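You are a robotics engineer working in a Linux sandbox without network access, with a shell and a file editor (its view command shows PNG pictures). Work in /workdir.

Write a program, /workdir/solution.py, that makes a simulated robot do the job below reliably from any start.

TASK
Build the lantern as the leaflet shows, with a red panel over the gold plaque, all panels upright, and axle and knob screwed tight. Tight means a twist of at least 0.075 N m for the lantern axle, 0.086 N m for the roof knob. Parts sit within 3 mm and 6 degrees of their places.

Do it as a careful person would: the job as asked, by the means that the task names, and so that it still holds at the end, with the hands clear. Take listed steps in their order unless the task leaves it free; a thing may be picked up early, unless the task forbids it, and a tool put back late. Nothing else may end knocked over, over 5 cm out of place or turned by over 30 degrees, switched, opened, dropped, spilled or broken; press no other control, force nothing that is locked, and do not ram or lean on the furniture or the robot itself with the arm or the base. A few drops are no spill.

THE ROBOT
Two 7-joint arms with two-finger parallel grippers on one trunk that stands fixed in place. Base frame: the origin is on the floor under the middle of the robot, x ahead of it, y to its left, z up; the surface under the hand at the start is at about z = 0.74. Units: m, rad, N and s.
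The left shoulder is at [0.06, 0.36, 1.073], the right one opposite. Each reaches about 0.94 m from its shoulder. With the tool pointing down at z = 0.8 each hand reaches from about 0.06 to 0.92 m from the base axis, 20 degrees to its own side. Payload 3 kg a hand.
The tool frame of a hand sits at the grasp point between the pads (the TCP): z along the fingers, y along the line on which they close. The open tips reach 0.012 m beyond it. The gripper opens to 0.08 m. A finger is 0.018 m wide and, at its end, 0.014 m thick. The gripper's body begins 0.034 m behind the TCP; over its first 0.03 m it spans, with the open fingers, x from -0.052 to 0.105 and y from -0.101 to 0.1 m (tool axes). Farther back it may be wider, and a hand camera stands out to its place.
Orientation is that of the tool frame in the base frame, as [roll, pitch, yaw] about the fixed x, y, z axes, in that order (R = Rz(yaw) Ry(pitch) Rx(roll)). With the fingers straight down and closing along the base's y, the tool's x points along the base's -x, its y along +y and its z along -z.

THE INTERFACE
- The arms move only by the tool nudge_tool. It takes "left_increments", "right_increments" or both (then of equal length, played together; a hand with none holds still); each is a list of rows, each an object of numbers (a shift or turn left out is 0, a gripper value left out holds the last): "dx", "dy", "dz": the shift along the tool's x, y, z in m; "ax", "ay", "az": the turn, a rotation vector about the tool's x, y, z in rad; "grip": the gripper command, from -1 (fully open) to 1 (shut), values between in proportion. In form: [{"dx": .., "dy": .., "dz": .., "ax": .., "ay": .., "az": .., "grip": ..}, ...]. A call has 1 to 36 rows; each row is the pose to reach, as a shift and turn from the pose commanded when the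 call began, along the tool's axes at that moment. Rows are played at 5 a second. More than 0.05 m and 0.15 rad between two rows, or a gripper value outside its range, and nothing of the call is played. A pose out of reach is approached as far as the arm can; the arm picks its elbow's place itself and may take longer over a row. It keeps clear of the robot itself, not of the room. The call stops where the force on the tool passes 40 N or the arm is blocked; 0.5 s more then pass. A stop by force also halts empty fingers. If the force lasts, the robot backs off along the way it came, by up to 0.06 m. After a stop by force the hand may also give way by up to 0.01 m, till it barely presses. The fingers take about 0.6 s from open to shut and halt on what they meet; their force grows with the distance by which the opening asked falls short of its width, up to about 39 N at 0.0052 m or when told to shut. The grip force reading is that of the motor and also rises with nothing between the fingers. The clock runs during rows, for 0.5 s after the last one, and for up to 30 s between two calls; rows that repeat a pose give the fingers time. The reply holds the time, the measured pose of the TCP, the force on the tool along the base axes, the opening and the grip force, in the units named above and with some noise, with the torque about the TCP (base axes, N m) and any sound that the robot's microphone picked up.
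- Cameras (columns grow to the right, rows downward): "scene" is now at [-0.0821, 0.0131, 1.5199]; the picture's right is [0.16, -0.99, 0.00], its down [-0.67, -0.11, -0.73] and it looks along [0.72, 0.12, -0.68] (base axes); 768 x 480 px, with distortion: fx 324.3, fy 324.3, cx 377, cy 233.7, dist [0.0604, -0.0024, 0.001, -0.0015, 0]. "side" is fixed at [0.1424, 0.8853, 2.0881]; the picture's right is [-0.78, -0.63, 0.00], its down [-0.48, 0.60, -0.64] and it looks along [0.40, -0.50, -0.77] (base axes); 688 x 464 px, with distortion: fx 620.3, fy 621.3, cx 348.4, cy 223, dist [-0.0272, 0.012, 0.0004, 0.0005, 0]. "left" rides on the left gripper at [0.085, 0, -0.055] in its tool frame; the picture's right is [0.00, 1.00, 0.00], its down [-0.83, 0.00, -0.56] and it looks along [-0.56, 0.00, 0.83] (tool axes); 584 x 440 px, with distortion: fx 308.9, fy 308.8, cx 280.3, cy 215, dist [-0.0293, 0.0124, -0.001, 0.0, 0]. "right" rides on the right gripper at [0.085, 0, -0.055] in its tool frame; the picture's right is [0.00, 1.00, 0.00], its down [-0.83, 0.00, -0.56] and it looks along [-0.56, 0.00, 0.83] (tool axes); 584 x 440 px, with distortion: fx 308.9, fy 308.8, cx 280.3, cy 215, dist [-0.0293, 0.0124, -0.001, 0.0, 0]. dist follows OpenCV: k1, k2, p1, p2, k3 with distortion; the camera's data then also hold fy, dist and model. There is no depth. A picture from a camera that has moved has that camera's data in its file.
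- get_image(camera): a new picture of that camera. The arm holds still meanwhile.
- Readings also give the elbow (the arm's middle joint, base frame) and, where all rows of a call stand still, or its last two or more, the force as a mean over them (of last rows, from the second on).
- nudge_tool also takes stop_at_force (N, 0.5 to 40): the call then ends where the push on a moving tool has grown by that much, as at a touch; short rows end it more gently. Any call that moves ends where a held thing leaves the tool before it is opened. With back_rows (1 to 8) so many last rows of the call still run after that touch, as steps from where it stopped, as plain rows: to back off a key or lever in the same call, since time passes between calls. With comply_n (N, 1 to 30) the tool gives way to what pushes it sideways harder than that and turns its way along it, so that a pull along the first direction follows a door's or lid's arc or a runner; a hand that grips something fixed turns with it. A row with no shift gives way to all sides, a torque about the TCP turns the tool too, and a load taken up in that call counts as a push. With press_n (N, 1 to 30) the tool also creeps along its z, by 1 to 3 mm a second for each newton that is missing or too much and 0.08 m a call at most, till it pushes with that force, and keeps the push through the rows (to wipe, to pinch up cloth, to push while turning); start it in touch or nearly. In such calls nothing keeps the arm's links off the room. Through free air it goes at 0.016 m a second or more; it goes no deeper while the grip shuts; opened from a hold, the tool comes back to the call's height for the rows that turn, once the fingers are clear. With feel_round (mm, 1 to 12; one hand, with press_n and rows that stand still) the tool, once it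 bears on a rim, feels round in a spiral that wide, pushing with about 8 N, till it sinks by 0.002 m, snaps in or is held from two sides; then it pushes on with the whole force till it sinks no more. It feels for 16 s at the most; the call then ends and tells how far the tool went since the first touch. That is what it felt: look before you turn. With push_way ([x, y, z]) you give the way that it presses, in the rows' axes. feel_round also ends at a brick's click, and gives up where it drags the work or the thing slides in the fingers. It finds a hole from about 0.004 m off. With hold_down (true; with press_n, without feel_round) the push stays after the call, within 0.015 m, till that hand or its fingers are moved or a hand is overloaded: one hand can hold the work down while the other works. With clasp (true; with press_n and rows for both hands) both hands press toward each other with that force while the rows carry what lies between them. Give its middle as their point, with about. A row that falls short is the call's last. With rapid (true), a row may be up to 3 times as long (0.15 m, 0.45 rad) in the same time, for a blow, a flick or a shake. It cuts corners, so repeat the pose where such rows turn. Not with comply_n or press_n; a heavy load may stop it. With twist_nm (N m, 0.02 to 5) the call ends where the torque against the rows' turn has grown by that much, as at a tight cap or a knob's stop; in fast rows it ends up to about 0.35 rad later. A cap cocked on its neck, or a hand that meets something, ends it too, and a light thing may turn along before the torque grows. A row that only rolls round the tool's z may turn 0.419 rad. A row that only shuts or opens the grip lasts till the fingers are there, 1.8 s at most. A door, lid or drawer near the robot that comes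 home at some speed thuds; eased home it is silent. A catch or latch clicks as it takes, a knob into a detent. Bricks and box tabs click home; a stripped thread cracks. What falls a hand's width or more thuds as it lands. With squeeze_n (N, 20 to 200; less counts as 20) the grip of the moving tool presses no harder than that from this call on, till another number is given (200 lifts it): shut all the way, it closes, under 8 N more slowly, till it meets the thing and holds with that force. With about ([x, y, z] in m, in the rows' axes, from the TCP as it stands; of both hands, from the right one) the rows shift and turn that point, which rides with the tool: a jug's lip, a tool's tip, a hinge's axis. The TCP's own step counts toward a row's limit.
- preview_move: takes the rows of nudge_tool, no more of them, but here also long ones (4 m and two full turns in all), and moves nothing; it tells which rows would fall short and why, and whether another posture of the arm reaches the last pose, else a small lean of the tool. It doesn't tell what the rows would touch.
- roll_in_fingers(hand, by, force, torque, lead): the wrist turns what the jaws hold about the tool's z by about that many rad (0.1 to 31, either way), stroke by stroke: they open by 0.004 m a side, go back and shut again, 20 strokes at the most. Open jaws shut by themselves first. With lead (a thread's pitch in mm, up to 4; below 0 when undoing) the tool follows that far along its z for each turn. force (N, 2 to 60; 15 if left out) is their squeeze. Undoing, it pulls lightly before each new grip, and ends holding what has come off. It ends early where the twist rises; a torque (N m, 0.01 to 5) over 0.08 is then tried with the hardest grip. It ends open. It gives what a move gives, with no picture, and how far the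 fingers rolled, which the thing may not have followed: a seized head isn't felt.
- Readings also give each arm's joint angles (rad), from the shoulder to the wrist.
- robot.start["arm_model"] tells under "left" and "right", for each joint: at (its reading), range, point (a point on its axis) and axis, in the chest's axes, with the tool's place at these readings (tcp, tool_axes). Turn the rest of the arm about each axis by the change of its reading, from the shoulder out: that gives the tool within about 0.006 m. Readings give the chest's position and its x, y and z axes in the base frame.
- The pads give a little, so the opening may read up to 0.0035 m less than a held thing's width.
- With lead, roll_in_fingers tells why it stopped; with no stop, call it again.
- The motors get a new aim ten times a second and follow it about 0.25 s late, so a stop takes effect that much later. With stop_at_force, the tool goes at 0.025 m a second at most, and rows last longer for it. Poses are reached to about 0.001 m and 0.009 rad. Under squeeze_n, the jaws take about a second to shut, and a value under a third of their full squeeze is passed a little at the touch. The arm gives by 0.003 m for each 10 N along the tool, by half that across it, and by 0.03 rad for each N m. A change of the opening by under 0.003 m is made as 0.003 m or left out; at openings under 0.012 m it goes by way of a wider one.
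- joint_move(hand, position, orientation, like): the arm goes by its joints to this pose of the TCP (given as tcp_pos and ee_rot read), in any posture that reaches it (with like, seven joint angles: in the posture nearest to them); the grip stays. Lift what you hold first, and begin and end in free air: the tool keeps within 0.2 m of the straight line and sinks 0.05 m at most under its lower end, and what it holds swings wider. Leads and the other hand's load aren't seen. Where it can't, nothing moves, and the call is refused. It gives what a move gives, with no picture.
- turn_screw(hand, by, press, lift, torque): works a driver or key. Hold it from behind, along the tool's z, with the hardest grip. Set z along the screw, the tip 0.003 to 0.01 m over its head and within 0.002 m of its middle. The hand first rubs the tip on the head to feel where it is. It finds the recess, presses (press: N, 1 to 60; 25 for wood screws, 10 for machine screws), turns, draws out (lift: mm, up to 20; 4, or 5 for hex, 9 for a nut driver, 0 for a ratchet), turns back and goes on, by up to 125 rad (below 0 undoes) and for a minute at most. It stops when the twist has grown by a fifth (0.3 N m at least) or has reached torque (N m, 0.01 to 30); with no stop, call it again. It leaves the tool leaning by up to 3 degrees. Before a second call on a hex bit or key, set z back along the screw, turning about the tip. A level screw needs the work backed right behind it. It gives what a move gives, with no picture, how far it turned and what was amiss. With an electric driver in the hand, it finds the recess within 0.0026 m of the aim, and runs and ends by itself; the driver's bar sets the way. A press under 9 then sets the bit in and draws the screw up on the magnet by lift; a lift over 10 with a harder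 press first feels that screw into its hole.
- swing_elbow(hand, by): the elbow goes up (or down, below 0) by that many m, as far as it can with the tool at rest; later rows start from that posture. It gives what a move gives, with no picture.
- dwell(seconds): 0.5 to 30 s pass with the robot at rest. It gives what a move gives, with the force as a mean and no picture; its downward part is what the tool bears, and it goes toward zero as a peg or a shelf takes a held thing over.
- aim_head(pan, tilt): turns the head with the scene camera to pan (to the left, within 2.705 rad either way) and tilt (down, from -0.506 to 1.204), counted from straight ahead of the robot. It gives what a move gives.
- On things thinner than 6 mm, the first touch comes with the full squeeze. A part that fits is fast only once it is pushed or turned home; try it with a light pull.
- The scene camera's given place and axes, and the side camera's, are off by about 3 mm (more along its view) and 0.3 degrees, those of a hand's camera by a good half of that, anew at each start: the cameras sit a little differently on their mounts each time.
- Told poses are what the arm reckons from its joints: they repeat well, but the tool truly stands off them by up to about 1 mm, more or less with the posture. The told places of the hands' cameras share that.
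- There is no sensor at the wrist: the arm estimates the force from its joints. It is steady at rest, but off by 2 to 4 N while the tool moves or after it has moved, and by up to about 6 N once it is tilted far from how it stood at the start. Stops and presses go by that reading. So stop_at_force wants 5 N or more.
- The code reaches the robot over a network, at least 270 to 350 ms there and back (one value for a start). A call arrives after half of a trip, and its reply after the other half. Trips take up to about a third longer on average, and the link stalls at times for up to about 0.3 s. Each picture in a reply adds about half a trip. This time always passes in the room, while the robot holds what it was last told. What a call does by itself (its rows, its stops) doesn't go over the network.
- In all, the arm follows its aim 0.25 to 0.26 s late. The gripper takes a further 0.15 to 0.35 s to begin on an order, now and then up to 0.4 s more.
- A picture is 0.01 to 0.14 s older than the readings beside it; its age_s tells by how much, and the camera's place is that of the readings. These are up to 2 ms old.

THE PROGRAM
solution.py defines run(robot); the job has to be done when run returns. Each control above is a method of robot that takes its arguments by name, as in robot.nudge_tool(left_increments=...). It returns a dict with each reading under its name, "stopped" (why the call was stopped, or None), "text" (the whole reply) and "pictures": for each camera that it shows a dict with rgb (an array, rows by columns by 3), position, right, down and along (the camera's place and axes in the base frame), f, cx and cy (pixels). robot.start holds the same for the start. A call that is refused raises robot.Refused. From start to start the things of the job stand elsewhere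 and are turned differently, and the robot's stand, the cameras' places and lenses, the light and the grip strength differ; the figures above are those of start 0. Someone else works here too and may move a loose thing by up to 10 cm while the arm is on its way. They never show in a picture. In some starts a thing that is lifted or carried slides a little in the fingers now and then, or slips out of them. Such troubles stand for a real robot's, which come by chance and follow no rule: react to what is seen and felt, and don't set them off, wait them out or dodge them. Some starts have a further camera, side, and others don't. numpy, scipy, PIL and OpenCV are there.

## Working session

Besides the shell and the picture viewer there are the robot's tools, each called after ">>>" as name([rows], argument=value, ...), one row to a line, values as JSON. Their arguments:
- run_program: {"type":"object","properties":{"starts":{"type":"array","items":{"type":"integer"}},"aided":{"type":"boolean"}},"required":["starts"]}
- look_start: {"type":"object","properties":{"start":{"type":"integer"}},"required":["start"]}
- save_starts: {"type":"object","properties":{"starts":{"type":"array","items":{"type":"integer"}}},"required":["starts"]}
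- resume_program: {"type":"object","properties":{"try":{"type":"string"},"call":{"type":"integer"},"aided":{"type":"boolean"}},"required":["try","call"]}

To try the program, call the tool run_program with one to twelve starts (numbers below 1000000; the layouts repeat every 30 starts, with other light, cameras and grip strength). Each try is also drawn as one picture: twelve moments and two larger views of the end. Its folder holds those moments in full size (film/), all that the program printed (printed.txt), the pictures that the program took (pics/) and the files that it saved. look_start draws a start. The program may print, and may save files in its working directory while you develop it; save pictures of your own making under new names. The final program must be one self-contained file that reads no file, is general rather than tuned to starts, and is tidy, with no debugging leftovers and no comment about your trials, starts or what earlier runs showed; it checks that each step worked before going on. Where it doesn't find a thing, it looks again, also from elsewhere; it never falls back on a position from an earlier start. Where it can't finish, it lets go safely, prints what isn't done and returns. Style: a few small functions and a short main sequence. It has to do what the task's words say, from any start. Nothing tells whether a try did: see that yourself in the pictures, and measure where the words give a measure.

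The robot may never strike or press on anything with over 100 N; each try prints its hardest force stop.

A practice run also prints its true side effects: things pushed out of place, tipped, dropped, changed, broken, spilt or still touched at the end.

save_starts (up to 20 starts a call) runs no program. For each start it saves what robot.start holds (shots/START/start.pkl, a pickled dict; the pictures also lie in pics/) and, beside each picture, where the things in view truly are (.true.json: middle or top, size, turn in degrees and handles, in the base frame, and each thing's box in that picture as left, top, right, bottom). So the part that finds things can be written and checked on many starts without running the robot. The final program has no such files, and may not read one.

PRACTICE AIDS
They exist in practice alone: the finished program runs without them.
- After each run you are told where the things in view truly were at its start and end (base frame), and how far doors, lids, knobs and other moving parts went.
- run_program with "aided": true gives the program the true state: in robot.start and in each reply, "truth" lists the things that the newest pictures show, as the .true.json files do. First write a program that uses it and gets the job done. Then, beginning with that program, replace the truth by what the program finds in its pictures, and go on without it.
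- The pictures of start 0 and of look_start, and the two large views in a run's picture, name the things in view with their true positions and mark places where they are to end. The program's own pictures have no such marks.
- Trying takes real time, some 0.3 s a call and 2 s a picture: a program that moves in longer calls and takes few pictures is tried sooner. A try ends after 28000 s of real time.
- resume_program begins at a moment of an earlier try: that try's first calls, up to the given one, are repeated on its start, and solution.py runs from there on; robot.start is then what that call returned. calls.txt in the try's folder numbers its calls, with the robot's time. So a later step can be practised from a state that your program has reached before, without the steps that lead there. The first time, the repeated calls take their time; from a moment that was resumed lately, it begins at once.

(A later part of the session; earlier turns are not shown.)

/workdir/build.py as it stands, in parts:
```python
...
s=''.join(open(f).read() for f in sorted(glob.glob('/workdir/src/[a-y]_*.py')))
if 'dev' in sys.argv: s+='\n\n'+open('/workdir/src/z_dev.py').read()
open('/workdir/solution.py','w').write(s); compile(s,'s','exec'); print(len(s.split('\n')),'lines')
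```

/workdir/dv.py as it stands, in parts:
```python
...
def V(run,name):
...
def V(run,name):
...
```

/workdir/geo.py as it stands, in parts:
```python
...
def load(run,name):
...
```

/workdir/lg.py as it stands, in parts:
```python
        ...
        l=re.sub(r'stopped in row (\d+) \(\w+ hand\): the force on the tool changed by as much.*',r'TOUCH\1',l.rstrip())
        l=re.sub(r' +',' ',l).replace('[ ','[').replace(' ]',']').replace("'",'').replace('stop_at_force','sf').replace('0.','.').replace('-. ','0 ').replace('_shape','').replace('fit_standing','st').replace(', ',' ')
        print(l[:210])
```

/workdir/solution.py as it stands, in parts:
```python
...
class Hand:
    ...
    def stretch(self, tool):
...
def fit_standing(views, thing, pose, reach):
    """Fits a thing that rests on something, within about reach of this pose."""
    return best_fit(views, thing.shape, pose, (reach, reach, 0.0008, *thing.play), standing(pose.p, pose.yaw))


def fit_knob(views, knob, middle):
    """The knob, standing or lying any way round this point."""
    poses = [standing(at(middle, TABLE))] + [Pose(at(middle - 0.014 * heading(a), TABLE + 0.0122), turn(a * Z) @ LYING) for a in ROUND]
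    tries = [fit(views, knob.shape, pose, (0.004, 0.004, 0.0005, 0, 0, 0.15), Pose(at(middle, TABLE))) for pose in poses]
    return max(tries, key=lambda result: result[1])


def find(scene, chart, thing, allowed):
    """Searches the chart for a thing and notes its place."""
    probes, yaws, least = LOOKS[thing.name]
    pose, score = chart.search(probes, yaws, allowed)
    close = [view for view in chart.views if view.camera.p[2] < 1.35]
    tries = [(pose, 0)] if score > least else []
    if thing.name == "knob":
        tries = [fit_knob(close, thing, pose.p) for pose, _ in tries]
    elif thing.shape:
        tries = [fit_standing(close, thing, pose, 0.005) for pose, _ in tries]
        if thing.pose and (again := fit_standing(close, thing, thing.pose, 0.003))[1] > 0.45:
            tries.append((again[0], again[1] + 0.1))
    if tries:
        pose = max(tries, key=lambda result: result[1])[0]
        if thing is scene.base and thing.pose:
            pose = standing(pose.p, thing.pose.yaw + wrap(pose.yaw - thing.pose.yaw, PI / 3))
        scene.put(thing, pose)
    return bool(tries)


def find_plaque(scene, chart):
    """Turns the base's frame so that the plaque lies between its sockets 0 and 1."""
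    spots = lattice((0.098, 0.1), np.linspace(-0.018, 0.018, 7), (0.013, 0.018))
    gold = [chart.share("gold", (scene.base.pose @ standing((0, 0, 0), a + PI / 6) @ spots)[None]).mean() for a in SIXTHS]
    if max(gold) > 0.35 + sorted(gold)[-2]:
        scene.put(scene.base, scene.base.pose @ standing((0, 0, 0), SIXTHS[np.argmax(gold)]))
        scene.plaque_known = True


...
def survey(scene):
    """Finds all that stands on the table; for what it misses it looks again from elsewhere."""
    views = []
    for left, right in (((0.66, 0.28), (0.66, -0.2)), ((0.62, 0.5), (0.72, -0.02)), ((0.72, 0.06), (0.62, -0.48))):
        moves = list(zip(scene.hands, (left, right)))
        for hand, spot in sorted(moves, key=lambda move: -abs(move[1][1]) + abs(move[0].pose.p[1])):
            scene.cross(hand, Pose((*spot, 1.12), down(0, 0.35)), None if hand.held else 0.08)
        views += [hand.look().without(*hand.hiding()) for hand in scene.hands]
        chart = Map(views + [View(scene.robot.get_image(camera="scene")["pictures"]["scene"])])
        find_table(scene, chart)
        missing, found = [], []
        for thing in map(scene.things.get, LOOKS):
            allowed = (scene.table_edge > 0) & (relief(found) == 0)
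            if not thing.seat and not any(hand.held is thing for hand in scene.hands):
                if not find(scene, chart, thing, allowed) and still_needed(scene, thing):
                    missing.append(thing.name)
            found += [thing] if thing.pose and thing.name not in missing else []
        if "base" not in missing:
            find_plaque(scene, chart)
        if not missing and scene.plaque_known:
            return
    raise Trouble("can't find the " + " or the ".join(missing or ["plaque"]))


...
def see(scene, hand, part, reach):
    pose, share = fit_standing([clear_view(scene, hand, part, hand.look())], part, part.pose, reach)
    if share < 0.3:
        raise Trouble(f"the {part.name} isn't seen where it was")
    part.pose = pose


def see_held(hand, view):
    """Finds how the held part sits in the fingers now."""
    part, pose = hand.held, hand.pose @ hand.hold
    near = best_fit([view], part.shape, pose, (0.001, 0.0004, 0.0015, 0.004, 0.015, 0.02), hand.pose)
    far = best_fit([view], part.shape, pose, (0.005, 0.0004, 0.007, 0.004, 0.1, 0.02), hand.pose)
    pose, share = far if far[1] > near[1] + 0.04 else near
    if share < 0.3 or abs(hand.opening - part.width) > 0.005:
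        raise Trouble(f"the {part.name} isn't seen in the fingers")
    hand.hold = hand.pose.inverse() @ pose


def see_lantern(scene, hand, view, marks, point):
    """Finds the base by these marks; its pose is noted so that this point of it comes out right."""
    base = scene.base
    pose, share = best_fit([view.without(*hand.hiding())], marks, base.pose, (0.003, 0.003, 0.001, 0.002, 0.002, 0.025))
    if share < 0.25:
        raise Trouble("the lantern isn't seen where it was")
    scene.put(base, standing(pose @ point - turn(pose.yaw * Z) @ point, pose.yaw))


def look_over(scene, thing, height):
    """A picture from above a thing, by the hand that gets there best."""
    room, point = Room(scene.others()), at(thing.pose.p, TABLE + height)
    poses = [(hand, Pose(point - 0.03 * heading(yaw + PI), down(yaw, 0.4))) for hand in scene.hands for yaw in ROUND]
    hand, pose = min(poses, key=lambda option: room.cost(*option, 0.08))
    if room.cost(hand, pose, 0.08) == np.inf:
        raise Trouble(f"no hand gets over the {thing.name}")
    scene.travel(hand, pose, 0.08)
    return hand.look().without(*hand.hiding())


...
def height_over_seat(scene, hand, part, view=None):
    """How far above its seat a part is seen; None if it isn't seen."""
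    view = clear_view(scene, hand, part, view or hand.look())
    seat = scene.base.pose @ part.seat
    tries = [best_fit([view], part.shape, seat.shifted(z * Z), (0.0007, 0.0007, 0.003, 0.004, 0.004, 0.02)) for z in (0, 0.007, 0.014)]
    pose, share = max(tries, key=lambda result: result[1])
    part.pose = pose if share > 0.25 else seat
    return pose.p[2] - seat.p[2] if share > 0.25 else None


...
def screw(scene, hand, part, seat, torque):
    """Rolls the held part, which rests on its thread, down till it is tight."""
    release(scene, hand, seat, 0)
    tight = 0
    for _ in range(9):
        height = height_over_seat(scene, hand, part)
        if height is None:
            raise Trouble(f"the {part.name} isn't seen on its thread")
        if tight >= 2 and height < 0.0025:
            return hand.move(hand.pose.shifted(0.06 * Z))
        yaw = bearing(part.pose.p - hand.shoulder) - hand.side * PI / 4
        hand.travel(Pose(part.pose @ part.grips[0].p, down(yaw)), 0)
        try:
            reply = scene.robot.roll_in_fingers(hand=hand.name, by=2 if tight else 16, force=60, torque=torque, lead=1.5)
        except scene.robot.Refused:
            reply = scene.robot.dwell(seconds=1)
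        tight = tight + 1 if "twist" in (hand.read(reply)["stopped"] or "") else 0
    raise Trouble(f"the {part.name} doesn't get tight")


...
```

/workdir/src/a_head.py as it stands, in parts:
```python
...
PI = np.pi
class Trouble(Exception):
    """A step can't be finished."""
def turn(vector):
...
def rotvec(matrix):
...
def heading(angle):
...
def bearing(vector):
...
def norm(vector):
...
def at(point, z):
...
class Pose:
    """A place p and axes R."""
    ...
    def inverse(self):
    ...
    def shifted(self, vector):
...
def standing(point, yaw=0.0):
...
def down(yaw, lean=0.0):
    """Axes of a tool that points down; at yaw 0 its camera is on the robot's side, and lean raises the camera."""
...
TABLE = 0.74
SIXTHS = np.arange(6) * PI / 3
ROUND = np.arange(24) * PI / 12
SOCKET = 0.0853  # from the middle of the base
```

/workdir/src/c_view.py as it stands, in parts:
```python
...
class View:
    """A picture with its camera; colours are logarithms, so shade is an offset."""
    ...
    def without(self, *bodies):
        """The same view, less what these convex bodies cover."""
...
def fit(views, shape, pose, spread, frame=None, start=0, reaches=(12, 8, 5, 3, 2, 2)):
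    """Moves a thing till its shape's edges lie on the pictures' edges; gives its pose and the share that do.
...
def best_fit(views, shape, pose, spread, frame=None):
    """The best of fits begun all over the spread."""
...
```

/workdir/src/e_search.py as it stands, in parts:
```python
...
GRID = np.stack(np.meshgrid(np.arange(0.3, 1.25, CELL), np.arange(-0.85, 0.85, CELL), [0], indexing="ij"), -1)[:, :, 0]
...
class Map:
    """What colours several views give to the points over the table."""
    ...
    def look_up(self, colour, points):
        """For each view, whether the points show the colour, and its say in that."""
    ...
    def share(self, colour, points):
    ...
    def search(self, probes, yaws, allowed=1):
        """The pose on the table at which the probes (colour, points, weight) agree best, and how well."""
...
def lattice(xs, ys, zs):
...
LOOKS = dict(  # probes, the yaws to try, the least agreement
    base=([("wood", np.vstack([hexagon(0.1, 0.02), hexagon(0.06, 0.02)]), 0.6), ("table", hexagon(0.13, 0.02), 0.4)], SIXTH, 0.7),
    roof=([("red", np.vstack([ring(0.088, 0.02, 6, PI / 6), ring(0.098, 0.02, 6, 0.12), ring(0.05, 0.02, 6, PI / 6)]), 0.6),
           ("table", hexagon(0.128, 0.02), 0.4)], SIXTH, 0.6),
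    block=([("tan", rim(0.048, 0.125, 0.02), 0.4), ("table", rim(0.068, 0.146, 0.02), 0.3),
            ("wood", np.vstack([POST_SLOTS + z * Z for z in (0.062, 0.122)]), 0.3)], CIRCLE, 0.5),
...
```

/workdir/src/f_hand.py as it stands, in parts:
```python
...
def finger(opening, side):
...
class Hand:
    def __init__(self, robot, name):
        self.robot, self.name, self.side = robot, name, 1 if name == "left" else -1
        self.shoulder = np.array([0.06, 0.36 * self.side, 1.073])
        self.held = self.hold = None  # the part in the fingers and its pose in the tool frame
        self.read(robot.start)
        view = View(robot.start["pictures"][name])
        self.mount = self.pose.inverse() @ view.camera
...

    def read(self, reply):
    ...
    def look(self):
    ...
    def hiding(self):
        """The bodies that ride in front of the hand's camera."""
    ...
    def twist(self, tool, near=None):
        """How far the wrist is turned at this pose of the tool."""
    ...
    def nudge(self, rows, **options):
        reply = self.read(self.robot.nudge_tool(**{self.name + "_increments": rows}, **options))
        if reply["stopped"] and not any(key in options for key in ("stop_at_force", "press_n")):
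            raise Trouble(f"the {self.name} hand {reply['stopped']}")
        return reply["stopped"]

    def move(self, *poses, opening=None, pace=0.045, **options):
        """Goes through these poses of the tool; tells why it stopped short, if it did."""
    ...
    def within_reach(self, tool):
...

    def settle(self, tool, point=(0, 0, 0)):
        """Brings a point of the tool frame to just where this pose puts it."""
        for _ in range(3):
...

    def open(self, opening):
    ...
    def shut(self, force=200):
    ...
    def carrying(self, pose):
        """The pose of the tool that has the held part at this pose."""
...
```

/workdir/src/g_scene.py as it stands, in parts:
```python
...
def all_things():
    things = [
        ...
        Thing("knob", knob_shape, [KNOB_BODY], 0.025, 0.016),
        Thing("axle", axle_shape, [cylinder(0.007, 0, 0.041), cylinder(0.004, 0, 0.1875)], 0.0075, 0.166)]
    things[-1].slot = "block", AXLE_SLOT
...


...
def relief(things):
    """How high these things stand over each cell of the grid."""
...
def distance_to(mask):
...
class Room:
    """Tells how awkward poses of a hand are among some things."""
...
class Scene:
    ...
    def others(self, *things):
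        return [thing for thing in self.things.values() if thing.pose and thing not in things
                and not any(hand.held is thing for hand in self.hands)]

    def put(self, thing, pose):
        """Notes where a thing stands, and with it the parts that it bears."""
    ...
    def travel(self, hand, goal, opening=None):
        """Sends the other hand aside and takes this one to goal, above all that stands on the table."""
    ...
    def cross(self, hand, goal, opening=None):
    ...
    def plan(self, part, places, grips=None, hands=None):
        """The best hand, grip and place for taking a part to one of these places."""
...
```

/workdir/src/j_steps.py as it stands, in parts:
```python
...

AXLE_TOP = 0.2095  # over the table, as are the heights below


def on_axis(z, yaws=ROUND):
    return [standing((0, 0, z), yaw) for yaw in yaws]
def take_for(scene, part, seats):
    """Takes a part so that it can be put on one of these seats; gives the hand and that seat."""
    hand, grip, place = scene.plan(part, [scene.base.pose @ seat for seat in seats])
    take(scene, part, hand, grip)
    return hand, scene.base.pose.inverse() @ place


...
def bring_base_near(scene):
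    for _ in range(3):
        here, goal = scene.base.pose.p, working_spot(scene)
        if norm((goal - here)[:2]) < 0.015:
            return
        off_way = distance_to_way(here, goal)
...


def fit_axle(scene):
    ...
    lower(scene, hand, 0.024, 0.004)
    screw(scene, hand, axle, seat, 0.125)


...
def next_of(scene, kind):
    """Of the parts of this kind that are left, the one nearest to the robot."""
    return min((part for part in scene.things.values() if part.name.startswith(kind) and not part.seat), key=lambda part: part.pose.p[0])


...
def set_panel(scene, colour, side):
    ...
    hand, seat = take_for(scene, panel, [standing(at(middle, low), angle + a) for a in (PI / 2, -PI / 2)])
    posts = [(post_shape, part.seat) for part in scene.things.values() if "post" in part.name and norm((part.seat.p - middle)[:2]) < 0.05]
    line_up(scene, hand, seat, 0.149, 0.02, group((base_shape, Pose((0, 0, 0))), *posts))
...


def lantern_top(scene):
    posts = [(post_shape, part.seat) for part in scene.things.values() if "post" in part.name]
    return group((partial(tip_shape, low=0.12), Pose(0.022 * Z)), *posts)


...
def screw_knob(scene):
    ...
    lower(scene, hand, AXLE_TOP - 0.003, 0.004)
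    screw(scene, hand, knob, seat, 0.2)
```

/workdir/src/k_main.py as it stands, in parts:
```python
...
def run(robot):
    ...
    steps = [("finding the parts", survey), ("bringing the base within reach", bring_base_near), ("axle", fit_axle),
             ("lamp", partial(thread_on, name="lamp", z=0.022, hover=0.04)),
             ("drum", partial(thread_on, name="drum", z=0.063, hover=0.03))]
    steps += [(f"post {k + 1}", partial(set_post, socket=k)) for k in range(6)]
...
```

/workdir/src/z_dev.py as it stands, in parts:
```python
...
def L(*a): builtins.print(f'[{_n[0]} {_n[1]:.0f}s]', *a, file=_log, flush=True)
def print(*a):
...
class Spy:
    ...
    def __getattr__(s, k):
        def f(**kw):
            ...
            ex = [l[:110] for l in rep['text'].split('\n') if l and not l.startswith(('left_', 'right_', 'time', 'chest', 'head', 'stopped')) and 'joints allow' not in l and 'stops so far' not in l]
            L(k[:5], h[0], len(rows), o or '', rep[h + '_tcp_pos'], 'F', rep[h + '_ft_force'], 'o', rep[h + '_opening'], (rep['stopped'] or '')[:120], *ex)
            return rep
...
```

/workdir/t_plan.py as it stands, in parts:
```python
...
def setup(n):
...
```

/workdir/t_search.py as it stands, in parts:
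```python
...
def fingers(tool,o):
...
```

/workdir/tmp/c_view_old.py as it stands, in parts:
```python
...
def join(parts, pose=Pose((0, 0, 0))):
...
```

View /workdir/tmp/a.png

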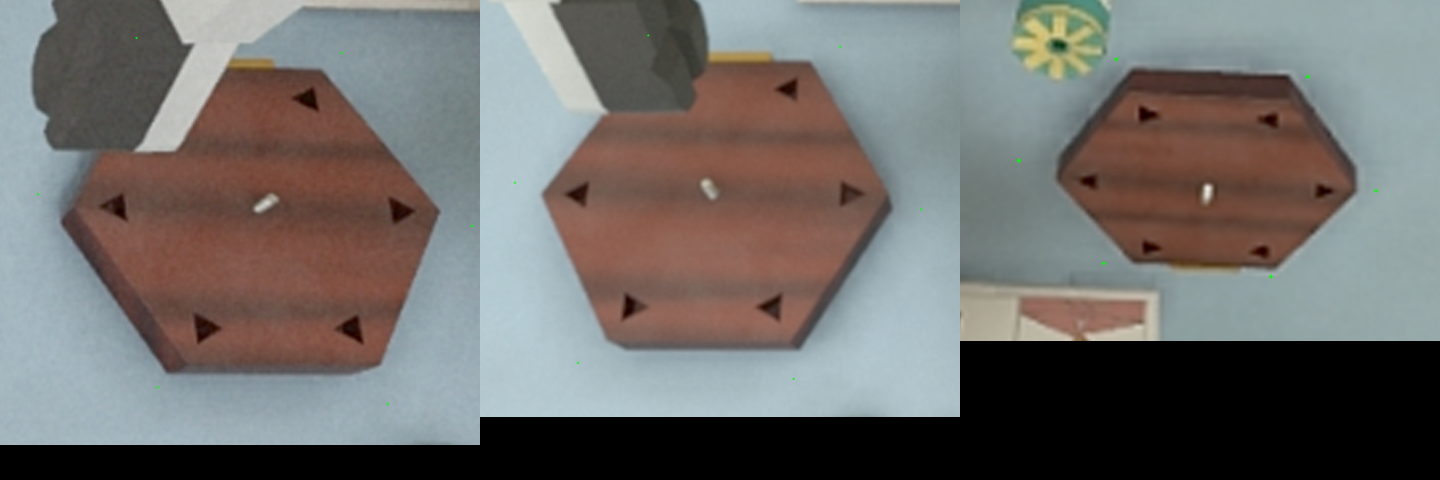

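```bash
cd /workdir && cat > t1.py <<'E'
from dv import *
for run in ['023_start42','023_start36','023_start48','023_start49']:
    fs=sorted(f.split('/')[-1][:-4] for f in glob.glob(f'/workdir/runs/{run}/pics/*.png') if not '000_' in f)[:3]
    vs=[V(run,n) for n in fs]
    vs=[v.without(*[v.tool@finger(.08,s) for s in (1,-1)]) if i<2 else v for i,v in enumerate(vs)]
    ch=Map(vs); pose,_=ch.search(*LOOKS['base'][:2]); B,_=best_fit(vs[:2],base_shape,pose,(.005,.005,.0008,.003,.003,.05))
    print(run,B.p,B.yaw)
    for z in (.013,.016,.019,.021):
        o=[]
        for r in (.096,.097,.098,.099,.1,.101):
            spots=lattice([r], np.linspace(-0.018, 0.018, 7), [z])
            g=sorted(float(ch.share("gold", (B @ standing((0, 0, 0), a + PI / 6) @ spots)[None]).mean()) for a in SIXTHS)
            o.append(f'{g[-1]:.2f}/{g[-2]:.2f}')
        print(z,*o)
E
python t1.py; sed -n 1,200p runs/023_start36/printed.txt | cut -c1-200 | tail -5
```

```text
023_start42 [ 0.7983 -0.0304  0.7398] 0.5159740321450699
0.013 0.00/0.00 0.00/0.00 0.00/0.00 0.06/0.00 0.25/0.00 0.42/0.00
0.016 0.00/0.00 0.06/0.00 0.25/0.00 0.42/0.00 0.58/0.00 0.67/0.00
0.019 0.25/0.00 0.40/0.00 0.52/0.00 0.61/0.00 0.67/0.00 0.41/0.00
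0.021 0.46/0.00 0.57/0.00 0.61/0.00 0.60/0.00 0.26/0.00 0.00/0.00
023_start36 [ 0.8335 -0.0775  0.7406] 0.0772997034911601
0.013 0.37/0.08 0.37/0.08 0.45/0.08 0.64/0.08 0.75/0.08 0.76/0.08
0.016 0.42/0.07 0.50/0.07 0.68/0.07 0.76/0.08 0.76/0.08 0.76/0.08
0.019 0.62/0.07 0.72/0.07 0.73/0.07 0.73/0.07 0.73/0.07 0.69/0.07
0.021 0.67/0.05 0.68/0.07 0.68/0.07 0.69/0.07 0.66/0.07 0.52/0.07
023_start48 [0.8252 0.0209 0.7393] -0.01589848124382161
0.013 0.54/0.00 0.55/0.00 0.55/0.00 0.55/0.00 0.56/0.00 0.66/0.00
0.016 0.54/0.00 0.55/0.00 0.61/0.00 0.78/0.00 0.90/0.00 0.90/0.00
0.019 0.66/0.00 0.86/0.00 0.92/0.00 0.92/0.00 0.91/0.00 0.82/0.00
0.021 0.91/0.00 0.93/0.00 0.92/0.00 0.89/0.00 0.73/0.00 0.56/0.00
023_start49 [0.8617 0.0276 0.7405] 0.69565238409374
0.013 0.99/0.00 0.99/0.00 0.99/0.00 0.99/0.00 0.99/0.00 0.99/0.00
0.016 0.96/0.00 0.98/0.00 0.99/0.00 0.99/0.00 0.99/0.00 0.99/0.00
0.019 0.92/0.00 0.93/0.00 0.95/0.00 0.96/0.00 0.97/0.00 0.98/0.00
0.021 0.87/0.00 0.91/0.00 0.92/0.00 0.93/0.00 0.94/0.00 0.96/0.00
[80 240s] trouble: the lamp isn't seen where it was
[103 280s] trouble: the lamp isn't seen in its place
[109 288s] trouble: no hand gets at the lamp
[109 288s] Stopped: no hand gets at the lamp. Not done: lamp, drum, post 1, post 2, post 3, post 4, post 5, post 6, red panel on side 1, red panel on side 3, red panel on side 5, yellow panel on side 
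end at call 111 time 299.3
```

```bash
cd /workdir && python - <<'E'
import re
def sub(f,a,b,n=1):
    s=open(f).read(); assert a in s,(f,a); open(f,'w').write(s.replace(a,b,n))
sub('lg.py',".replace('0.','.').replace('-. ','0 ')","")
sub('lg.py',"        print(l[:210])","        l=re.sub(r'(?<![\\d.])0\\.(?=\\d)','.',l); l=re.sub(r'(?<=\\d)\\.(?!\\d)','',l).replace('-0 ','0 ').replace('-0]','0]')\n        print(l[:210])")

# ---- hand
sub('src/f_hand.py','''        if reply["stopped"] and not any(key in options for key in ("stop_at_force", "press_n")):
            raise Trouble(f"the {self.name} hand {reply['stopped']}")
        return reply["stopped"]
''','''        stopped = reply["stopped"] or ""
        if stopped and not ("press_n" in options or "stop_at_force" in options and "changed by" in stopped):
            raise Trouble(f"the {self.name} hand {stopped}")
        if self.held and self.opening < self.held.width / 2:
            raise Trouble(f"the {self.held.name} has slipped out of the fingers")
        return stopped
''')
sub('src/f_hand.py','''        for _ in range(3):
            if norm((self.pose @ point - tool @ point) * (1, 1, 0.3)) > 0.0005 or norm(rotvec(self.pose.R.T @ tool.R)) > 0.012:
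                self.move(tool)
''','''        for _ in range(3):
            if norm((self.pose @ point - tool @ point) * (1, 1, 0.3)) > slack or norm(rotvec(self.pose.R.T @ tool.R)) > 0.015:
                self.move(tool)
''')
sub('src/f_hand.py','def settle(self, tool, point=(0, 0, 0)):','def settle(self, tool, slack, point=(0, 0, 0)):')

# ---- scene
sub('src/g_scene.py','''        return [thing for thing in self.things.values() if thing.pose and thing not in things
                and not any(hand.held is thing for hand in self.hands)]
''','''        return [thing for thing in self.things.values() if thing.pose and thing not in things and not self.holder(thing)]

    def holder(self, part):
        return next((hand for hand in self.hands if hand.held is part), None)

    def parts(self, kind):
        return [thing for thing in self.things.values() if kind in thing.name]
''')
sub('src/g_scene.py','0.0075, 0.166)]','0.0075, 0.168)]')
E
cat > src/h_look.py <<'E'
# ---------------------------------------------------------------- looking

LYING = turn(PI / 2 * Y)
LOOKOUTS = ((0.66, 0.28), (0.66, -0.2)), ((0.6, 0.5), (0.64, -0.05)), ((0.64, 0.05), (0.6, -0.5))


def fit_standing(views, thing, pose, reach):
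    """Fits a thing that rests on something, within about reach of this pose."""
    return best_fit(views, thing.shape, pose, (reach, reach, 0.0008, *thing.play), standing(pose.p, pose.yaw))


def fit_knob(views, knob, middle):
    """The knob, standing or lying any way round this point."""
    poses = [standing(at(middle, TABLE))] + [Pose(at(middle - 0.014 * heading(a), TABLE + 0.0122), turn(a * Z) @ LYING) for a in ROUND]
    tries = [fit(views, knob.shape, pose, (0.004, 0.004, 0.0005, 0, 0, 0.15), Pose(at(middle, TABLE))) for pose in poses]
    return max(tries, key=lambda result: result[1])


def find(scene, chart, thing, allowed):
    """Searches the chart for a thing and notes its place."""
    probes, yaws, least = LOOKS[thing.name]
    if thing.pose and len(yaws) > 1 and thing.shape:
        yaws = thing.pose.yaw + np.arange(-6, 6) * PI / 36
    pose, score = chart.search(probes, yaws, allowed)
    close = [view for view in chart.views if view.camera.p[2] < 1.35]
    if thing.name == "knob":
        pose, share = fit_knob(close, thing, pose.p)
    elif thing.shape:
        pose, share = fit_standing(close, thing, pose, 0.005)
        if thing.pose and (again := fit_standing(close, thing, thing.pose, 0.003))[1] > max(share - 0.1, 0.3):
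            pose, share = again
        pose = standing(at(pose.p, TABLE), pose.yaw)
    found = score > least or thing.shape and share > 0.3 and score > 0.6 * least
    if found:
        scene.put(thing, pose)
    return found


def find_plaque(scene, chart):
    """Turns the base's frame so that the plaque lies between its sockets 0 and 1."""
    spots = lattice((0.098, 0.0995), np.linspace(-0.018, 0.018, 7), [0.0195])
    gold = [chart.share("gold", (scene.base.pose @ standing((0, 0, 0), a + PI / 6) @ spots)[None]).mean() for a in SIXTHS]
    if max(gold) > 0.25 + sorted(gold)[-2]:
        scene.put(scene.base, scene.base.pose @ standing((0, 0, 0), SIXTHS[np.argmax(gold)]))
        scene.plaque_known = True


def find_table(scene, chart):
    shows, say = chart.look_up("table", GRID + TABLE * Z)
    scene.bare = (shows * (say > 0)).max(0) > 0.5
    inner = distance_to(chart.share("table", GRID + TABLE * Z) < 0.5) > 0.014
    _, patches, sizes, _ = cv2.connectedComponentsWithStats(inner.astype(np.uint8))
    largest = (patches == 1 + sizes[1:, cv2.CC_STAT_AREA].argmax()).astype(np.uint8)
    top = cv2.fillConvexPoly(largest, cv2.convexHull(cv2.findNonZero(largest)), 1)
    scene.table_edge = distance_to(top == 0) + 0.01 * top


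def still_needed(scene, thing):
    return thing.width or thing is scene.base or any(part.slot and part.slot[0] == thing.name for part in scene.things.values())


def survey(scene):
    """Finds all that stands on the table; for what it misses it looks again from elsewhere."""
    views = []
    for spots in LOOKOUTS:
        for hand, spot in sorted(zip(scene.hands, spots), key=lambda move: abs(move[0].pose.p[1]) - abs(move[1][1])):
            scene.cross(hand, hand.within_reach(Pose((*spot, 1.12), down(0, 0.35))), None if hand.held else 0.08)
        views += [hand.look().without(*hand.hiding()) for hand in scene.hands]
        chart = Map(views + [View(scene.robot.get_image(camera="scene")["pictures"]["scene"])])
        find_table(scene, chart)
        missing, found = [], []
        for thing in map(scene.things.get, LOOKS):
            if thing.seat or scene.holder(thing):
                continue
            if not find(scene, chart, thing, (scene.table_edge > 0) & (relief(found) == 0)) and still_needed(scene, thing):
                missing.append(thing.name)
            elif thing.pose:
                found.append(thing)
        if "base" not in missing and not any(part.seat for part in scene.parts("post")):
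            find_plaque(scene, chart)
        if not missing and scene.plaque_known:
            return
    raise Trouble("can't find the " + " or the ".join(missing or ["plaque"]))


def clear_view(scene, hand, thing):
    """A new view, less the hand and the tall things that stand before this one."""
    view = hand.look()

    def distance(other):
        return norm((other.pose.p - view.camera.p)[:2])
    before = [other for other in scene.others(thing) if other.width and other.height > 0.05 and distance(other) < distance(thing) - 0.01]
    return view.without(*hand.hiding(), *[other.pose @ body for other in before for body in other.bodies])


def see(scene, hand, part, reach):
    pose, share = fit_standing([clear_view(scene, hand, part)], part, part.pose, reach)
    if share < 0.3:
        raise Trouble(f"the {part.name} isn't seen where it was")
    part.pose = pose


def see_held(hand, view):
    """Finds how the held part sits in the fingers now."""
    part, pose = hand.held, hand.pose @ hand.hold
    near = best_fit([view], part.shape, pose, (0.001, 0.0004, 0.0015, 0.004, 0.01, 0.02), hand.pose)
    far = best_fit([view], part.shape, pose, (0.002, 0.0004, 0.007, 0.004, 0.08, 0.02), hand.pose)
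    pose, share = far if far[1] > near[1] + 0.08 else near
    if share < 0.25:
        raise Trouble(f"the {part.name} isn't seen in the fingers")
    hand.hold = hand.pose.inverse() @ pose


def see_lantern(scene, hand, view, marks, point):
    """Finds the base by these marks; its pose is noted so that this point of it comes out right."""
    base = scene.base
    pose, share = best_fit([view.without(*hand.hiding())], marks, base.pose, (0.003, 0.003, 0.0005, 0.002, 0.002, 0.025))
    if share < 0.25:
        raise Trouble("the lantern isn't seen where it was")
    scene.put(base, standing(at(pose @ point - turn(pose.yaw * Z) @ point, TABLE), pose.yaw))


def look_over(scene, thing, height):
    """A picture from above a thing, by the hand that gets there best."""
    room, point = Room(scene.others()), at(thing.pose.p, TABLE + height)
    poses = [(hand, Pose(point - 0.03 * heading(yaw + PI), down(yaw, 0.4))) for hand in scene.hands for yaw in ROUND]
    hand, pose = min(poses, key=lambda option: room.cost(*option, 0.08))
    if room.cost(hand, pose, 0.08) == np.inf:
        raise Trouble(f"no hand gets over the {thing.name}")
    scene.travel(hand, pose, 0.08)
    return hand.look().without(*hand.hiding())


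def height_over_seat(scene, views, part):
    """How far above its seat a part is seen; None if it isn't seen."""
    seat, reach = scene.base.pose @ part.seat, 0.001 * len(views)
    tries = [best_fit(views, part.shape, seat.shifted(z * Z), (reach, reach, 0.003, 0.004, 0.004, 0.02)) for z in (0, 0.007, 0.014, 0.024, 0.034)]
    pose, share = max(tries, key=lambda result: result[1] - 2 * abs(result[0].p[2] - seat.p[2]))
    part.pose = pose if share > 0.25 else seat
    return pose.p[2] - seat.p[2] if share > 0.25 else None


def views_round(scene, hand, part):
    """Two views of a part on the lantern from above, a quarter turn apart."""
    top = at(part.pose.p, max(part.pose.p[2] + part.height + 0.025, TABLE + AXLE_TOP + 0.025))
    yaws = bearing(top - hand.shoulder) - hand.side * PI / 4 + np.array([-PI / 4, PI / 4])
    views = []
    for yaw in yaws if hand.twist(hand.pose) < -hand.side * PI / 4 else yaws[::-1]:
        hand.travel(hand.within_reach(Pose(top, down(yaw))), 0, 0.05)
        views.append(clear_view(scene, hand, part))
    return views


E
cat > src/i_handle.py <<'E'
# ---------------------------------------------------------------- handling

def take(scene, part, hand, grip):
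    """Grips a part; it is seen from above and again between the fingers."""
    rise = (part.pose @ np.vstack(part.bodies))[:, 2].max() + 0.045 - (part.pose @ grip).p[2]
    scene.travel(hand, (part.pose @ grip).shifted(rise * Z), part.width + 0.018)
    see(scene, hand, part, 0.004)
    if hand.move((part.pose @ grip).shifted((rise - 0.015) * Z), part.pose @ grip, stop_at_force=10):
        raise Trouble(f"the fingers met something on their way to the {part.name}")
    see(scene, hand, part, 0.002)
    hand.settle(part.pose @ grip, 0.0013)
    offset = hand.pose.inverse() @ (part.pose @ grip.p)
    hand.shut(part.squeeze)
    if abs(hand.opening - part.width) > 0.004:
        raise Trouble(f"the fingers missed the {part.name}")
    hand.held, hand.hold = part, grip.inverse().shifted(offset * (1, 0, 1))


def let_go(scene, hand, rise=0.06):
    part = hand.held
    part.pose, part.slot = hand.pose @ hand.hold, None
    hand.open(part.width + 0.016)
    if rise:
        hand.move(hand.within_reach(hand.pose.shifted(rise * Z)))


def set_down(scene, hand, place):
    scene.travel(hand, hand.carrying(place.shifted(0.02 * Z)))
    see_held(hand, hand.look())
    hand.move(hand.carrying(place.shifted(0.012 * Z)), hand.carrying(place.shifted(-0.001 * Z)), stop_at_force=6)
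    let_go(scene, hand)


def free_spots(scene, part, allowed=True):
    """A few bare spots of the table with room around them, the handiest first."""
    gap = distance_to((relief(scene.others(part)) > 0))
    reach = np.min([norm(GRID[..., :2] - hand.shoulder[:2]) for hand in scene.hands], 0)
    cost = norm(GRID[..., :2] - part.pose.p[:2]) + 5 * (0.11 - gap).clip(0) + 3 * (reach - 0.66).clip(0)
    cost[~(allowed & (gap > 0.045) & (scene.table_edge > 0.055) & (distance_to(~scene.bare) > 0.03) & (reach < 0.77))] = np.inf
    spots = []
    while len(spots) < 4 and cost.min() < np.inf:
        spots.append(GRID.reshape(-1, 3)[cost.argmin()] + TABLE * Z)
        cost[norm(GRID[..., :2] - spots[-1][:2]) < 0.08] = np.inf
    return spots


def is_lying(part):
    return part.pose.R[2, 2] < 0.7


def top_grips(part):
    """Grips from straight above, on a part that stands or on the lying knob."""
    return [Pose((-0.002, 0, 0.013), down(yaw, lean)) for yaw, lean in ((PI, PI / 2), (0, -PI / 2))] if is_lying(part) else part.grips


def shift(scene, part, places):
    hand, grip, place = scene.plan(part, places, top_grips(part))
    take(scene, part, hand, grip)
    set_down(scene, hand, place)


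def same_way_up(part, spots):
    return [Pose(at(spot, part.pose.p[2]), turn(a * Z) @ part.pose.R) for spot in spots for a in ROUND[::2]]


def line_up(scene, hand, seat, entry, hover, marks):
    """Brings the held part over its seat on the base, to just above entry, where it meets the lantern."""
    def at_height(z):
        return hand.carrying(scene.base.pose @ Pose(at(seat.p, z), seat.R))
    scene.travel(hand, at_height(entry + hover))
    for _ in range(3):
        view = hand.look()
        see_held(hand, view)
        if marks:
            see_lantern(scene, hand, view, marks, at(seat.p, entry))
        if norm((at_height(entry + hover).p - hand.pose.p)[:2]) < 0.004:
            break
        hand.move(at_height(entry + hover))
    hand.settle(at_height(entry + 0.004), 0.0007, hand.hold.p)


def lower(scene, hand, depth, slack=0.002):
    """Lowers the held part till its foot is this high over the table; where it catches, it feels for the way in."""
    def left_to_go():
        return (hand.pose @ hand.hold).p[2] - TABLE - depth
    for _ in range(6):
        before = left_to_go()
        hand.move(hand.pose.shifted(-(before + 0.001) * Z), stop_at_force=8)
        if slack < left_to_go() > before - 0.002:
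            hand.nudge([{}], press_n=10, feel_round=4, push_way=(-Z @ hand.pose.R).tolist())
        if left_to_go() < slack:
            return
    raise Trouble(f"the {hand.held.name} doesn't go in")


def release(scene, hand, seat, rise=0.06):
    """Lets the held part go and notes it as part of the lantern."""
    part = hand.held
    let_go(scene, hand, rise)
    part.seat, part.pose = seat, scene.base.pose @ seat


def check_seated(scene, hand, part):
    height = height_over_seat(scene, [clear_view(scene, hand, part)], part)
    if height is None or abs(height) > 0.005:
        height = height_over_seat(scene, views_round(scene, hand, part), part)
    if height is None or abs(height) > 0.005:
        raise Trouble(f"the {part.name} isn't seen in its place")


def roll(scene, hand, part, by):
    """Turns a part on its thread with the hardest grip; tells whether it came up against the twist that is tight."""
    yaw = bearing(part.pose.p - hand.shoulder) - hand.side * PI / 4
    hand.travel(Pose(part.pose @ part.grips[0].p, down(yaw)), 0, part.width + 0.016)
    try:
        reply = scene.robot.roll_in_fingers(hand=hand.name, by=by, force=60, torque=0.2, lead=1.5)
    except scene.robot.Refused:
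        reply = scene.robot.dwell(seconds=1)
    return "twist" in (hand.read(reply)["stopped"] or "")


def screw(scene, hand, part):
    """Rolls a part down its thread, and once it is seated, on till it is tight or the fingers slip."""
    last_turn = False
    for _ in range(10):
        height = height_over_seat(scene, views_round(scene, hand, part), part)
        if height is None:
            raise Trouble(f"the {part.name} isn't seen on its thread")
        seated = height < 0.002
        if seated and last_turn:
            return
        last_turn = roll(scene, hand, part, 8 if seated else 16) and seated or seated and part.name == "axle"
    raise Trouble(f"the {part.name} doesn't get tight")


E
python - <<'E'
def sub(f,a,b,n=1):
    s=open(f).read(); assert a in s,(f,a); open(f,'w').write(s.replace(a,b,n))
f='/workdir/src/j_steps.py'
sub(f,'AXLE_TOP = 0.2095  # over the table, as are the heights below\n\n\n','')
sub('/workdir/src/a_head.py','SOCKET = 0.0853  # from the middle of the base\n','SOCKET = 0.0853  # from the middle of the base\nAXLE_TOP = 0.2095  # over the table, as are all heights on the lantern\n')
sub(f,'''    hand, grip, place = scene.plan(part, [scene.base.pose @ seat for seat in seats])
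    take(scene, part, hand, grip)
    return hand, scene.base.pose.inverse() @ place
''','''    places, hand = [scene.base.pose @ seat for seat in seats], scene.holder(part)
    if hand:
        room = Room(scene.others())
        place = min(places, key=lambda place: room.cost(hand, hand.carrying(place), part.width + 0.018))
    else:
        hand, grip, place = scene.plan(part, places)
        take(scene, part, hand, grip)
    return hand, scene.base.pose.inverse() @ place
''')
sub(f,'''    screw(scene, hand, axle, seat, 0.125)''','''    release(scene, hand, seat, 0)
    screw(scene, hand, axle)''')
sub(f,'''    screw(scene, hand, knob, seat, 0.2)''','''    release(scene, hand, seat, 0)
    screw(scene, hand, knob)''')
sub(f,'''    return min((part for part in scene.things.values() if part.name.startswith(kind) and not part.seat), key=lambda part: part.pose.p[0])''',
'''    return min((part for part in scene.parts(kind) if not part.seat), key=lambda part: (not scene.holder(part), part.pose.p[0]))''')
sub(f,'for part in scene.things.values() if "post" in part.name and norm','for part in scene.parts("post") if norm')
sub(f,'for part in scene.things.values() if "post" in part.name]','for part in scene.parts("post")]')
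sub('/workdir/src/k_main.py','z=0.022, hover','z=0.024, hover')
sub('/workdir/src/k_main.py','z=0.063, hover','z=0.064, hover')
E
cat src/k_main.py | head -5; tail -c 300 src/g_scene.py; cat t_plan.py | head -60
```

```text
# ---------------------------------------------------------------- the job

def clear_hands(scene):
    for hand in scene.hands:
        scene.cross(hand, Pose((0.42, 0.5 * hand.side, 1.12), down(0)))

        return best[1:]


def distance_to_way(first, last):
    """For each cell, how far it is from the straight way between two points."""
    way, offset = (last - first)[:2], GRID[..., :2] - first[:2]
    return norm(offset - np.clip(offset @ way / (way @ way + 1e-9), 0, 1)[..., None] * way)


exec(open('t_search.py').read().split("if __name__")[0])
class Fake:
    def __init__(s,n): s.start=pickle.load(open(f'shots/{n}/start.pkl','rb'))
def setup(n):
    sc=Scene(Fake(n)); ch=Map(views_start(n)); find_table(sc,ch); T=truth(n); th=sc.things
    tp=lambda t:standing(at(t['centre'],TABLE),np.radians(t['yaw']))
    b=tp(T('base')[0]); sc.put(sc.base,Pose(b@(0,.004,0),b.R)); th['roof'].pose=tp(T('lantern roof')[0])
    y=np.radians(T('post')[0]['yaw']); sc.put(th['block'],standing(at(np.mean([t['centre'] for t in T('post')],0)-.0325*heading(y+PI/2),TABLE),y))
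    sc.put(th['comb'],standing(at(np.mean([t['centre'] for t in T('silk')],0),TABLE),np.radians(T('silk')[0]['yaw'])))
    for k in('drum','leaflet','lamp','knob'):
        allowed=(sc.table_edge>0)&(relief(sc.others())==0)
        if k in('drum','lamp') and T(k): th[k].pose=tp(T(k)[0]); continue
        P,score=ch.search(*LOOKS[k][:2],allowed); th[k].pose=P
        if score<LOOKS[k][2]: print(n,'weak',k,round(score,2),P.p)
    th['knob'].pose=Pose(th['knob'].pose.p+.0122*Z,turn(n*Z)@LYING)
    return sc
def P(sc,part,places,grips=None):
    try: h,g,p=sc.plan(part,places,grips)
    except Trouble: return f' {part.name}:FAIL',None
    r=Room(sc.others(part)); w=part.width+.018; c=max(r.cost(h,part.pose@g,w),r.cost(h,p@g,w)); lean=np.arccos(-(part.pose@g).R[2,2].clip(-1,1))
    return (f' {part.name}:{h.name[0]}{c:.0f}'+(f'/{lean:.1f}' if lean>.05 else '') if c>LIM or lean>.05 else ''),p
LIM=4
ims=[]
for n in (map(int,sys.argv[1:]) if sys.argv[1:] else range(30)):
    t=time.time(); sc=setup(n); th=sc.things; here=sc.base.pose.p; goal=working_spot(sc); line=f'{n} move {norm((goal-here)[:2]):.2f} reach {max(norm((goal-h.shoulder)[:2]) for h in sc.hands):.3f}'
    def pic():
        im=np.dstack([(sc.table_edge>0)*90+sc.bare*60]*3).astype(np.uint8); h=relief(sc.others()); im[h>0]=np.c_[(h[h>0]-.74)*1200,255-(h[h>0]-.74)*1200,0*h[h>0]+80].clip(0,255); return im
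    im0=pic()
    if norm((goal-here)[:2])>.015:
        off=distance_to_way(here,goal)
        for k in('drum','lamp','knob'):
            part=th[k]
            if off[cells(part.pose.p[None])]<.155:
                l,p=P(sc,part,same_way_up(part,free_spots(sc,part,off>.19)),top_grips(part)); line+=' park '+k[0]+l
                if p: part.pose=p
        sc.put(sc.base,Pose(goal,sc.base.pose.R))
    im=pic(); im[im0[...,2]==80]//=2; im[(im0[...,2]==80)]+=np.uint8([0,0,120]); ims.append(cv2.putText(im[20:200,30:-30][::-1,::-1].copy(),str(n),(3,18),0,.6,(255,255,255),2))
    def do(part,seats,final=None):
        global line
        l,p=P(sc,part,[sc.base.pose@s for s in seats]); line+=l; seat=sc.base.pose.inverse()@p if p else seats[0]
        part.slot=None; part.seat=Pose(at(seat.p,final),seat.R) if final else seat; part.pose=sc.base.pose@part.seat
    do(th['axle'],on_axis(.022))
    for k,z in(('lamp',.022),('drum',.063)): do(th[k],on_axis(AXLE_TOP-.026-th[k].grips[0].p[2]),z)
    for a in SIXTHS: do(next_of(sc,'post'),[standing(at(SOCKET*heading(a),.01),a+b) for b in SIXTHS[::2]])
    for c,ks in(('red',(0,2,4)),('yellow',(1,3,5))):
        for k in ks:
            a=SIXTHS[k]+PI/6; do(next_of(sc,c),[standing(at(SOCKET*.866*heading(a),AXLE_TOP-.14),a+b) for b in(PI/2,-PI/2)],.023)
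    do(th['roof'],on_axis(.1395,SIXTHS))
    knob=th['knob']; spots=free_spots(sc,knob); grips=[Pose((-0.004, 0, 0.013), down(yaw, lean)) for yaw, lean in ((PI, 1.03), (0, -0.73))]
    l,p=P(sc,knob,[standing(spot+0.0025*Z,yaw)@Pose((0,0,0),turn(0.19*Y)) for spot in spots for yaw in ROUND[::2]],grips); line+=l
    knob.pose=standing(spots[0]); do(knob,on_axis(.1945))
    print(line.replace(' panel ',''),f'{time.time()-t:.0f}s',flush=True)
sheet(ims,5)
```

```bash
cd /workdir && python - <<'E'
def sub(f,a,b,n=1):
    s=open(f).read(); assert a in s,(f,a); open(f,'w').write(s.replace(a,b,n))
f='/workdir/src/i_handle.py'
s=open(f).read(); s=s[:s.index('def roll(')]+'''def roll(scene, hand, part, by):
    """Turns a part on its thread with the hardest grip; tells whether it went all the way or met a firm twist."""
    yaw = bearing(part.pose.p - hand.shoulder) - hand.side * PI / 4
    hand.travel(Pose(part.pose @ part.grips[0].p, down(yaw)), 0, part.width + 0.016)
    try:
        reply = hand.read(scene.robot.roll_in_fingers(hand=hand.name, by=by, force=60, torque=0.2, lead=1000 * LEAD))
    except scene.robot.Refused:
        hand.read(scene.robot.dwell(seconds=1))
        return False
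    return "twist" in (reply["stopped"] or "") or reply["fingers rolled"] > by - 1


def screw(scene, hand, part):
    """Rolls a part down its thread, and a turn past its seat unless it is tight before."""
    tight = False
    for _ in range(10):
        height = height_over_seat(scene, views_round(scene, hand, part), part)
        if height is None:
            raise Trouble(f"the {part.name} isn't seen on its thread")
        if tight and height < 0.002:
            return
        tight = roll(scene, hand, part, float(np.clip(2 * PI * (1 + height / LEAD), 7, 16))) and height < 0.002
    raise Trouble(f"the {part.name} doesn't get tight")


'''
open(f,'w').write(s)
sub('/workdir/src/a_head.py','AXLE_TOP =','LEAD = 0.0015  # of both threads\nAXLE_TOP =')
sub('/workdir/src/z_dev.py',"            L(k[:5], h[0]","            if k[:4] == 'roll': L(list(rep)[-8:], rep.get('fingers rolled'))\n            L(k[:5], h[0]")
sub('/workdir/src/z_dev.py',"'o', rep[h + '_opening'],","'o', rep[h + '_opening'], rep[h + '_finger_force'],")
E
grep -n "fingers rolled" -r runs/01*/printed.txt | head -3 | cut -c1-300; grep -n "rolled" runs/0[12]*/solution.py | head
cat > t_mock.py <<'E'
# kinematic mock: catches python errors and counts rows
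src=open('t_plan.py').read().split("def P(")[0]; exec(src)
import inspect
class Mock:
    class Refused(Exception): pass
    def __init__(s,n):
        s.start=pickle.load(open(f'shots/{n}/start.pkl','rb')); s.r=dict(s.start); s.t=0; s.n=0; s.pics=0
        s.mount={h:s.pose(h).inverse()@View(s.start['pictures'][h]).camera for h in('left','right')}
    def pose(s,h): return Pose(s.r[h+'_tcp_pos'],Rotation.from_euler('xyz',s.r[h+'_ee_rot']).as_matrix())
    def get_image(s,camera):
        p=dict(s.start['pictures'][camera]); s.pics+=1
        if camera in s.mount: c=s.pose(camera)@s.mount[camera]; p.update(position=c.p,right=c.R[:,0],down=c.R[:,1],along=c.R[:,2])
        return dict(s.r,pictures={camera:p})
    def nudge_tool(s,**k):
        h='left' if 'left_increments' in k else 'right'; rows=k[h+'_increments']; P0=last=s.pose(h); assert 1<=len(rows)<=36; s.n+=1
        H=[x for x in SC.hands if x.name==h][0]; w=H.wrist; dist=0
        for r in rows:
            P=P0@Pose([r.get(a,0) for a in('dx','dy','dz')],turn([r.get(a,0) for a in('ax','ay','az')]))
            assert norm(P.p-last.p)<=.05 and norm(rotvec(P.R@last.R.T))<=.15,(norm(P.p-last.p),norm(rotvec(P.R@last.R.T))); dist+=norm(P.p-last.p); last=P; w=H.twist(P,w)
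            if abs(w+H.side*PI/4)>2.86: print('  wrist out',h,round(w,2),[f.function for f in inspect.stack()[2:6]])
            if H.stretch(P)>.7194: print('  stretched',h,P.p,[f.function for f in inspect.stack()[2:6]])
            if 'grip' in r: s.r[h+'_opening']=(1-r['grip'])*.04
        s.t+=.9+(dist/.025 if 'stop_at_force' in k else len(rows)/5)
        st=inspect.stack()
        if st[3].function=='take' and st[2].function=='shut': s.r[h+'_opening']=st[3].frame.f_locals['part'].width
        s.r[h+'_tcp_pos']=P.p; s.r[h+'_ee_rot']=Rotation.from_matrix(P.R).as_euler('xyz'); s.r[h+'_joint angles']=[0]*6+[w*H.side]
        s.r['stopped']='changed by' if st[3].function=='slide_base' and 'stop_at_force' in k else None
        return dict(s.r)
    def roll_in_fingers(s,**k): s.t+=k['by']*4; return dict(s.r,**{'fingers rolled':k['by']})
def best_fit(views,shape,pose,*a,**k):
    fit(views,shape,pose,*a,reaches=(2,)); return pose,.8
def fit_knob(views,knob,middle): return (knob.pose if knob.pose.R[2,2]<.7 else standing(at(middle,TABLE))),.8
def survey(scene): pass
_S=Scene
for n in map(int,sys.argv[1:]):
    Scene=_S; SC=setup(n); m=Mock(n); SC.robot=m
    for h in SC.hands: h.robot=m
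    Scene=lambda r:SC; _print=print
    import builtins
    def print(*a):
        if a[0]!='done:': builtins.print(*a)
    t=time.time(); run(m); print(n,'calls',m.n,'pics',m.pics,'sim time',round(m.t),'cpu',round(time.time()-t))
E
python t_mock.py 6 12 18 19
```

```text
runs/010_start4/printed.txt:10:    | fingers rolled: 20.071
runs/011_start4/printed.txt:23:fingers rolled: 20.071
runs/011_start4/printed.txt:25:['stopped', 'text', 'time', 'left_tcp_pos', 'left_ee_rot', 'left_ft_force', 'left_mean force', 'left_torque', 'left_opening', 'left_finger_force', 'left_joint angles', 'left_elbow', 'right_tcp_pos', 'right_ee_rot', 'right_ft_force', 'right_mean force', 'right_torque', 
trouble: no hand gets at the knob
trouble: no hand gets at the knob
trouble: no hand gets at the knob
Stopped: no hand gets at the knob. Not done: knob
6 calls 180 pics 85 sim time 471 cpu 3
trouble: no hand gets at the knob
trouble: no hand gets at the knob
trouble: no hand gets at the knob
Stopped: no hand gets at the knob. Not done: knob
12 calls 174 pics 82 sim time 472 cpu 2
trouble: no hand gets at the knob
trouble: no hand gets at the knob
trouble: no hand gets at the knob
Stopped: no hand gets at the knob. Not done: knob
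18 calls 179 pics 85 sim time 486 cpu 3
trouble: no hand gets at the knob
trouble: no hand gets at the knob
trouble: no hand gets at the knob
Stopped: no hand gets at the knob. Not done: knob
19 calls 178 pics 85 sim time 489 cpu 2
```

```bash
cd /workdir && sed -n 25p runs/011_start4/printed.txt | cut -c280-900; cat >> t_mock.py <<'E'
E
python - <<'E'
import sys; sys.argv=['x']
exec(open('/workdir/t_mock.py').read())
_a=attempt
def attempt(s,step): return step(s)
SC=setup(6); m=Mock(6); SC.robot=m
for h in SC.hands: h.robot=m
_pl=Scene.plan
def pl(self,part,places,grips=None,**k):
    if part.name=='knob':
        room=Room(self.others(part)); print('plan',part.pose.p,part.pose.R[:,2],len(places),[round(min(room.cost(h,part.pose@g,.043) for g in grips or part.grips),1) for h in self.hands],[round(min(room.cost(h,p@g,.043) for g in grips or part.grips for p in places),1) for h in self.hands])
    return _pl(self,part,places,grips,**k)
Scene.plan=pl; Scene=lambda r:SC
run(m)
E
```

```text
ning', 'right_finger_force', 'right_joint angles', 'right_elbow', 'chest position', 'chest axes', 'head pan, tilt', 'fingers rolled', 'strokes', 'truth', 'pictures', 'arm_model']
done: finding the parts
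plan [ 0.664  -0.158   0.7522] [ 0.9602 -0.2794  0.    ] 48 [inf, np.float64(0.4)] [np.float64(0.7), np.float64(0.0)]
done: bringing the base within reach
done: axle
done: lamp
done: drum
done: post 1
done: post 2
done: post 3
done: post 4
done: post 5
done: post 6
done: red panel on side 1
done: red panel on side 3
done: red panel on side 5
done: yellow panel on side 2
done: yellow panel on side 4
done: yellow panel on side 6
done: roof
plan [ 0.612  -0.554   0.7512] [ 0.9602 -0.2795  0.    ] 48 [inf, inf] [inf, np.float64(0.8)]
plan [ 0.612  -0.554   0.7512] [ 0.9602 -0.2795  0.    ] 6 [inf, np.float64(0.0)] [inf, np.float64(0.0)]
plan [ 0.612  -0.554   0.7502] [ 0.9602 -0.2795  0.    ] 48 [inf, inf] [inf, np.float64(0.8)]
plan [ 0.612  -0.554   0.7502] [ 0.9602 -0.2795  0.    ] 6 [inf, inf] [inf, inf]
Stopped: no hand gets at the knob. Not done: knob
```

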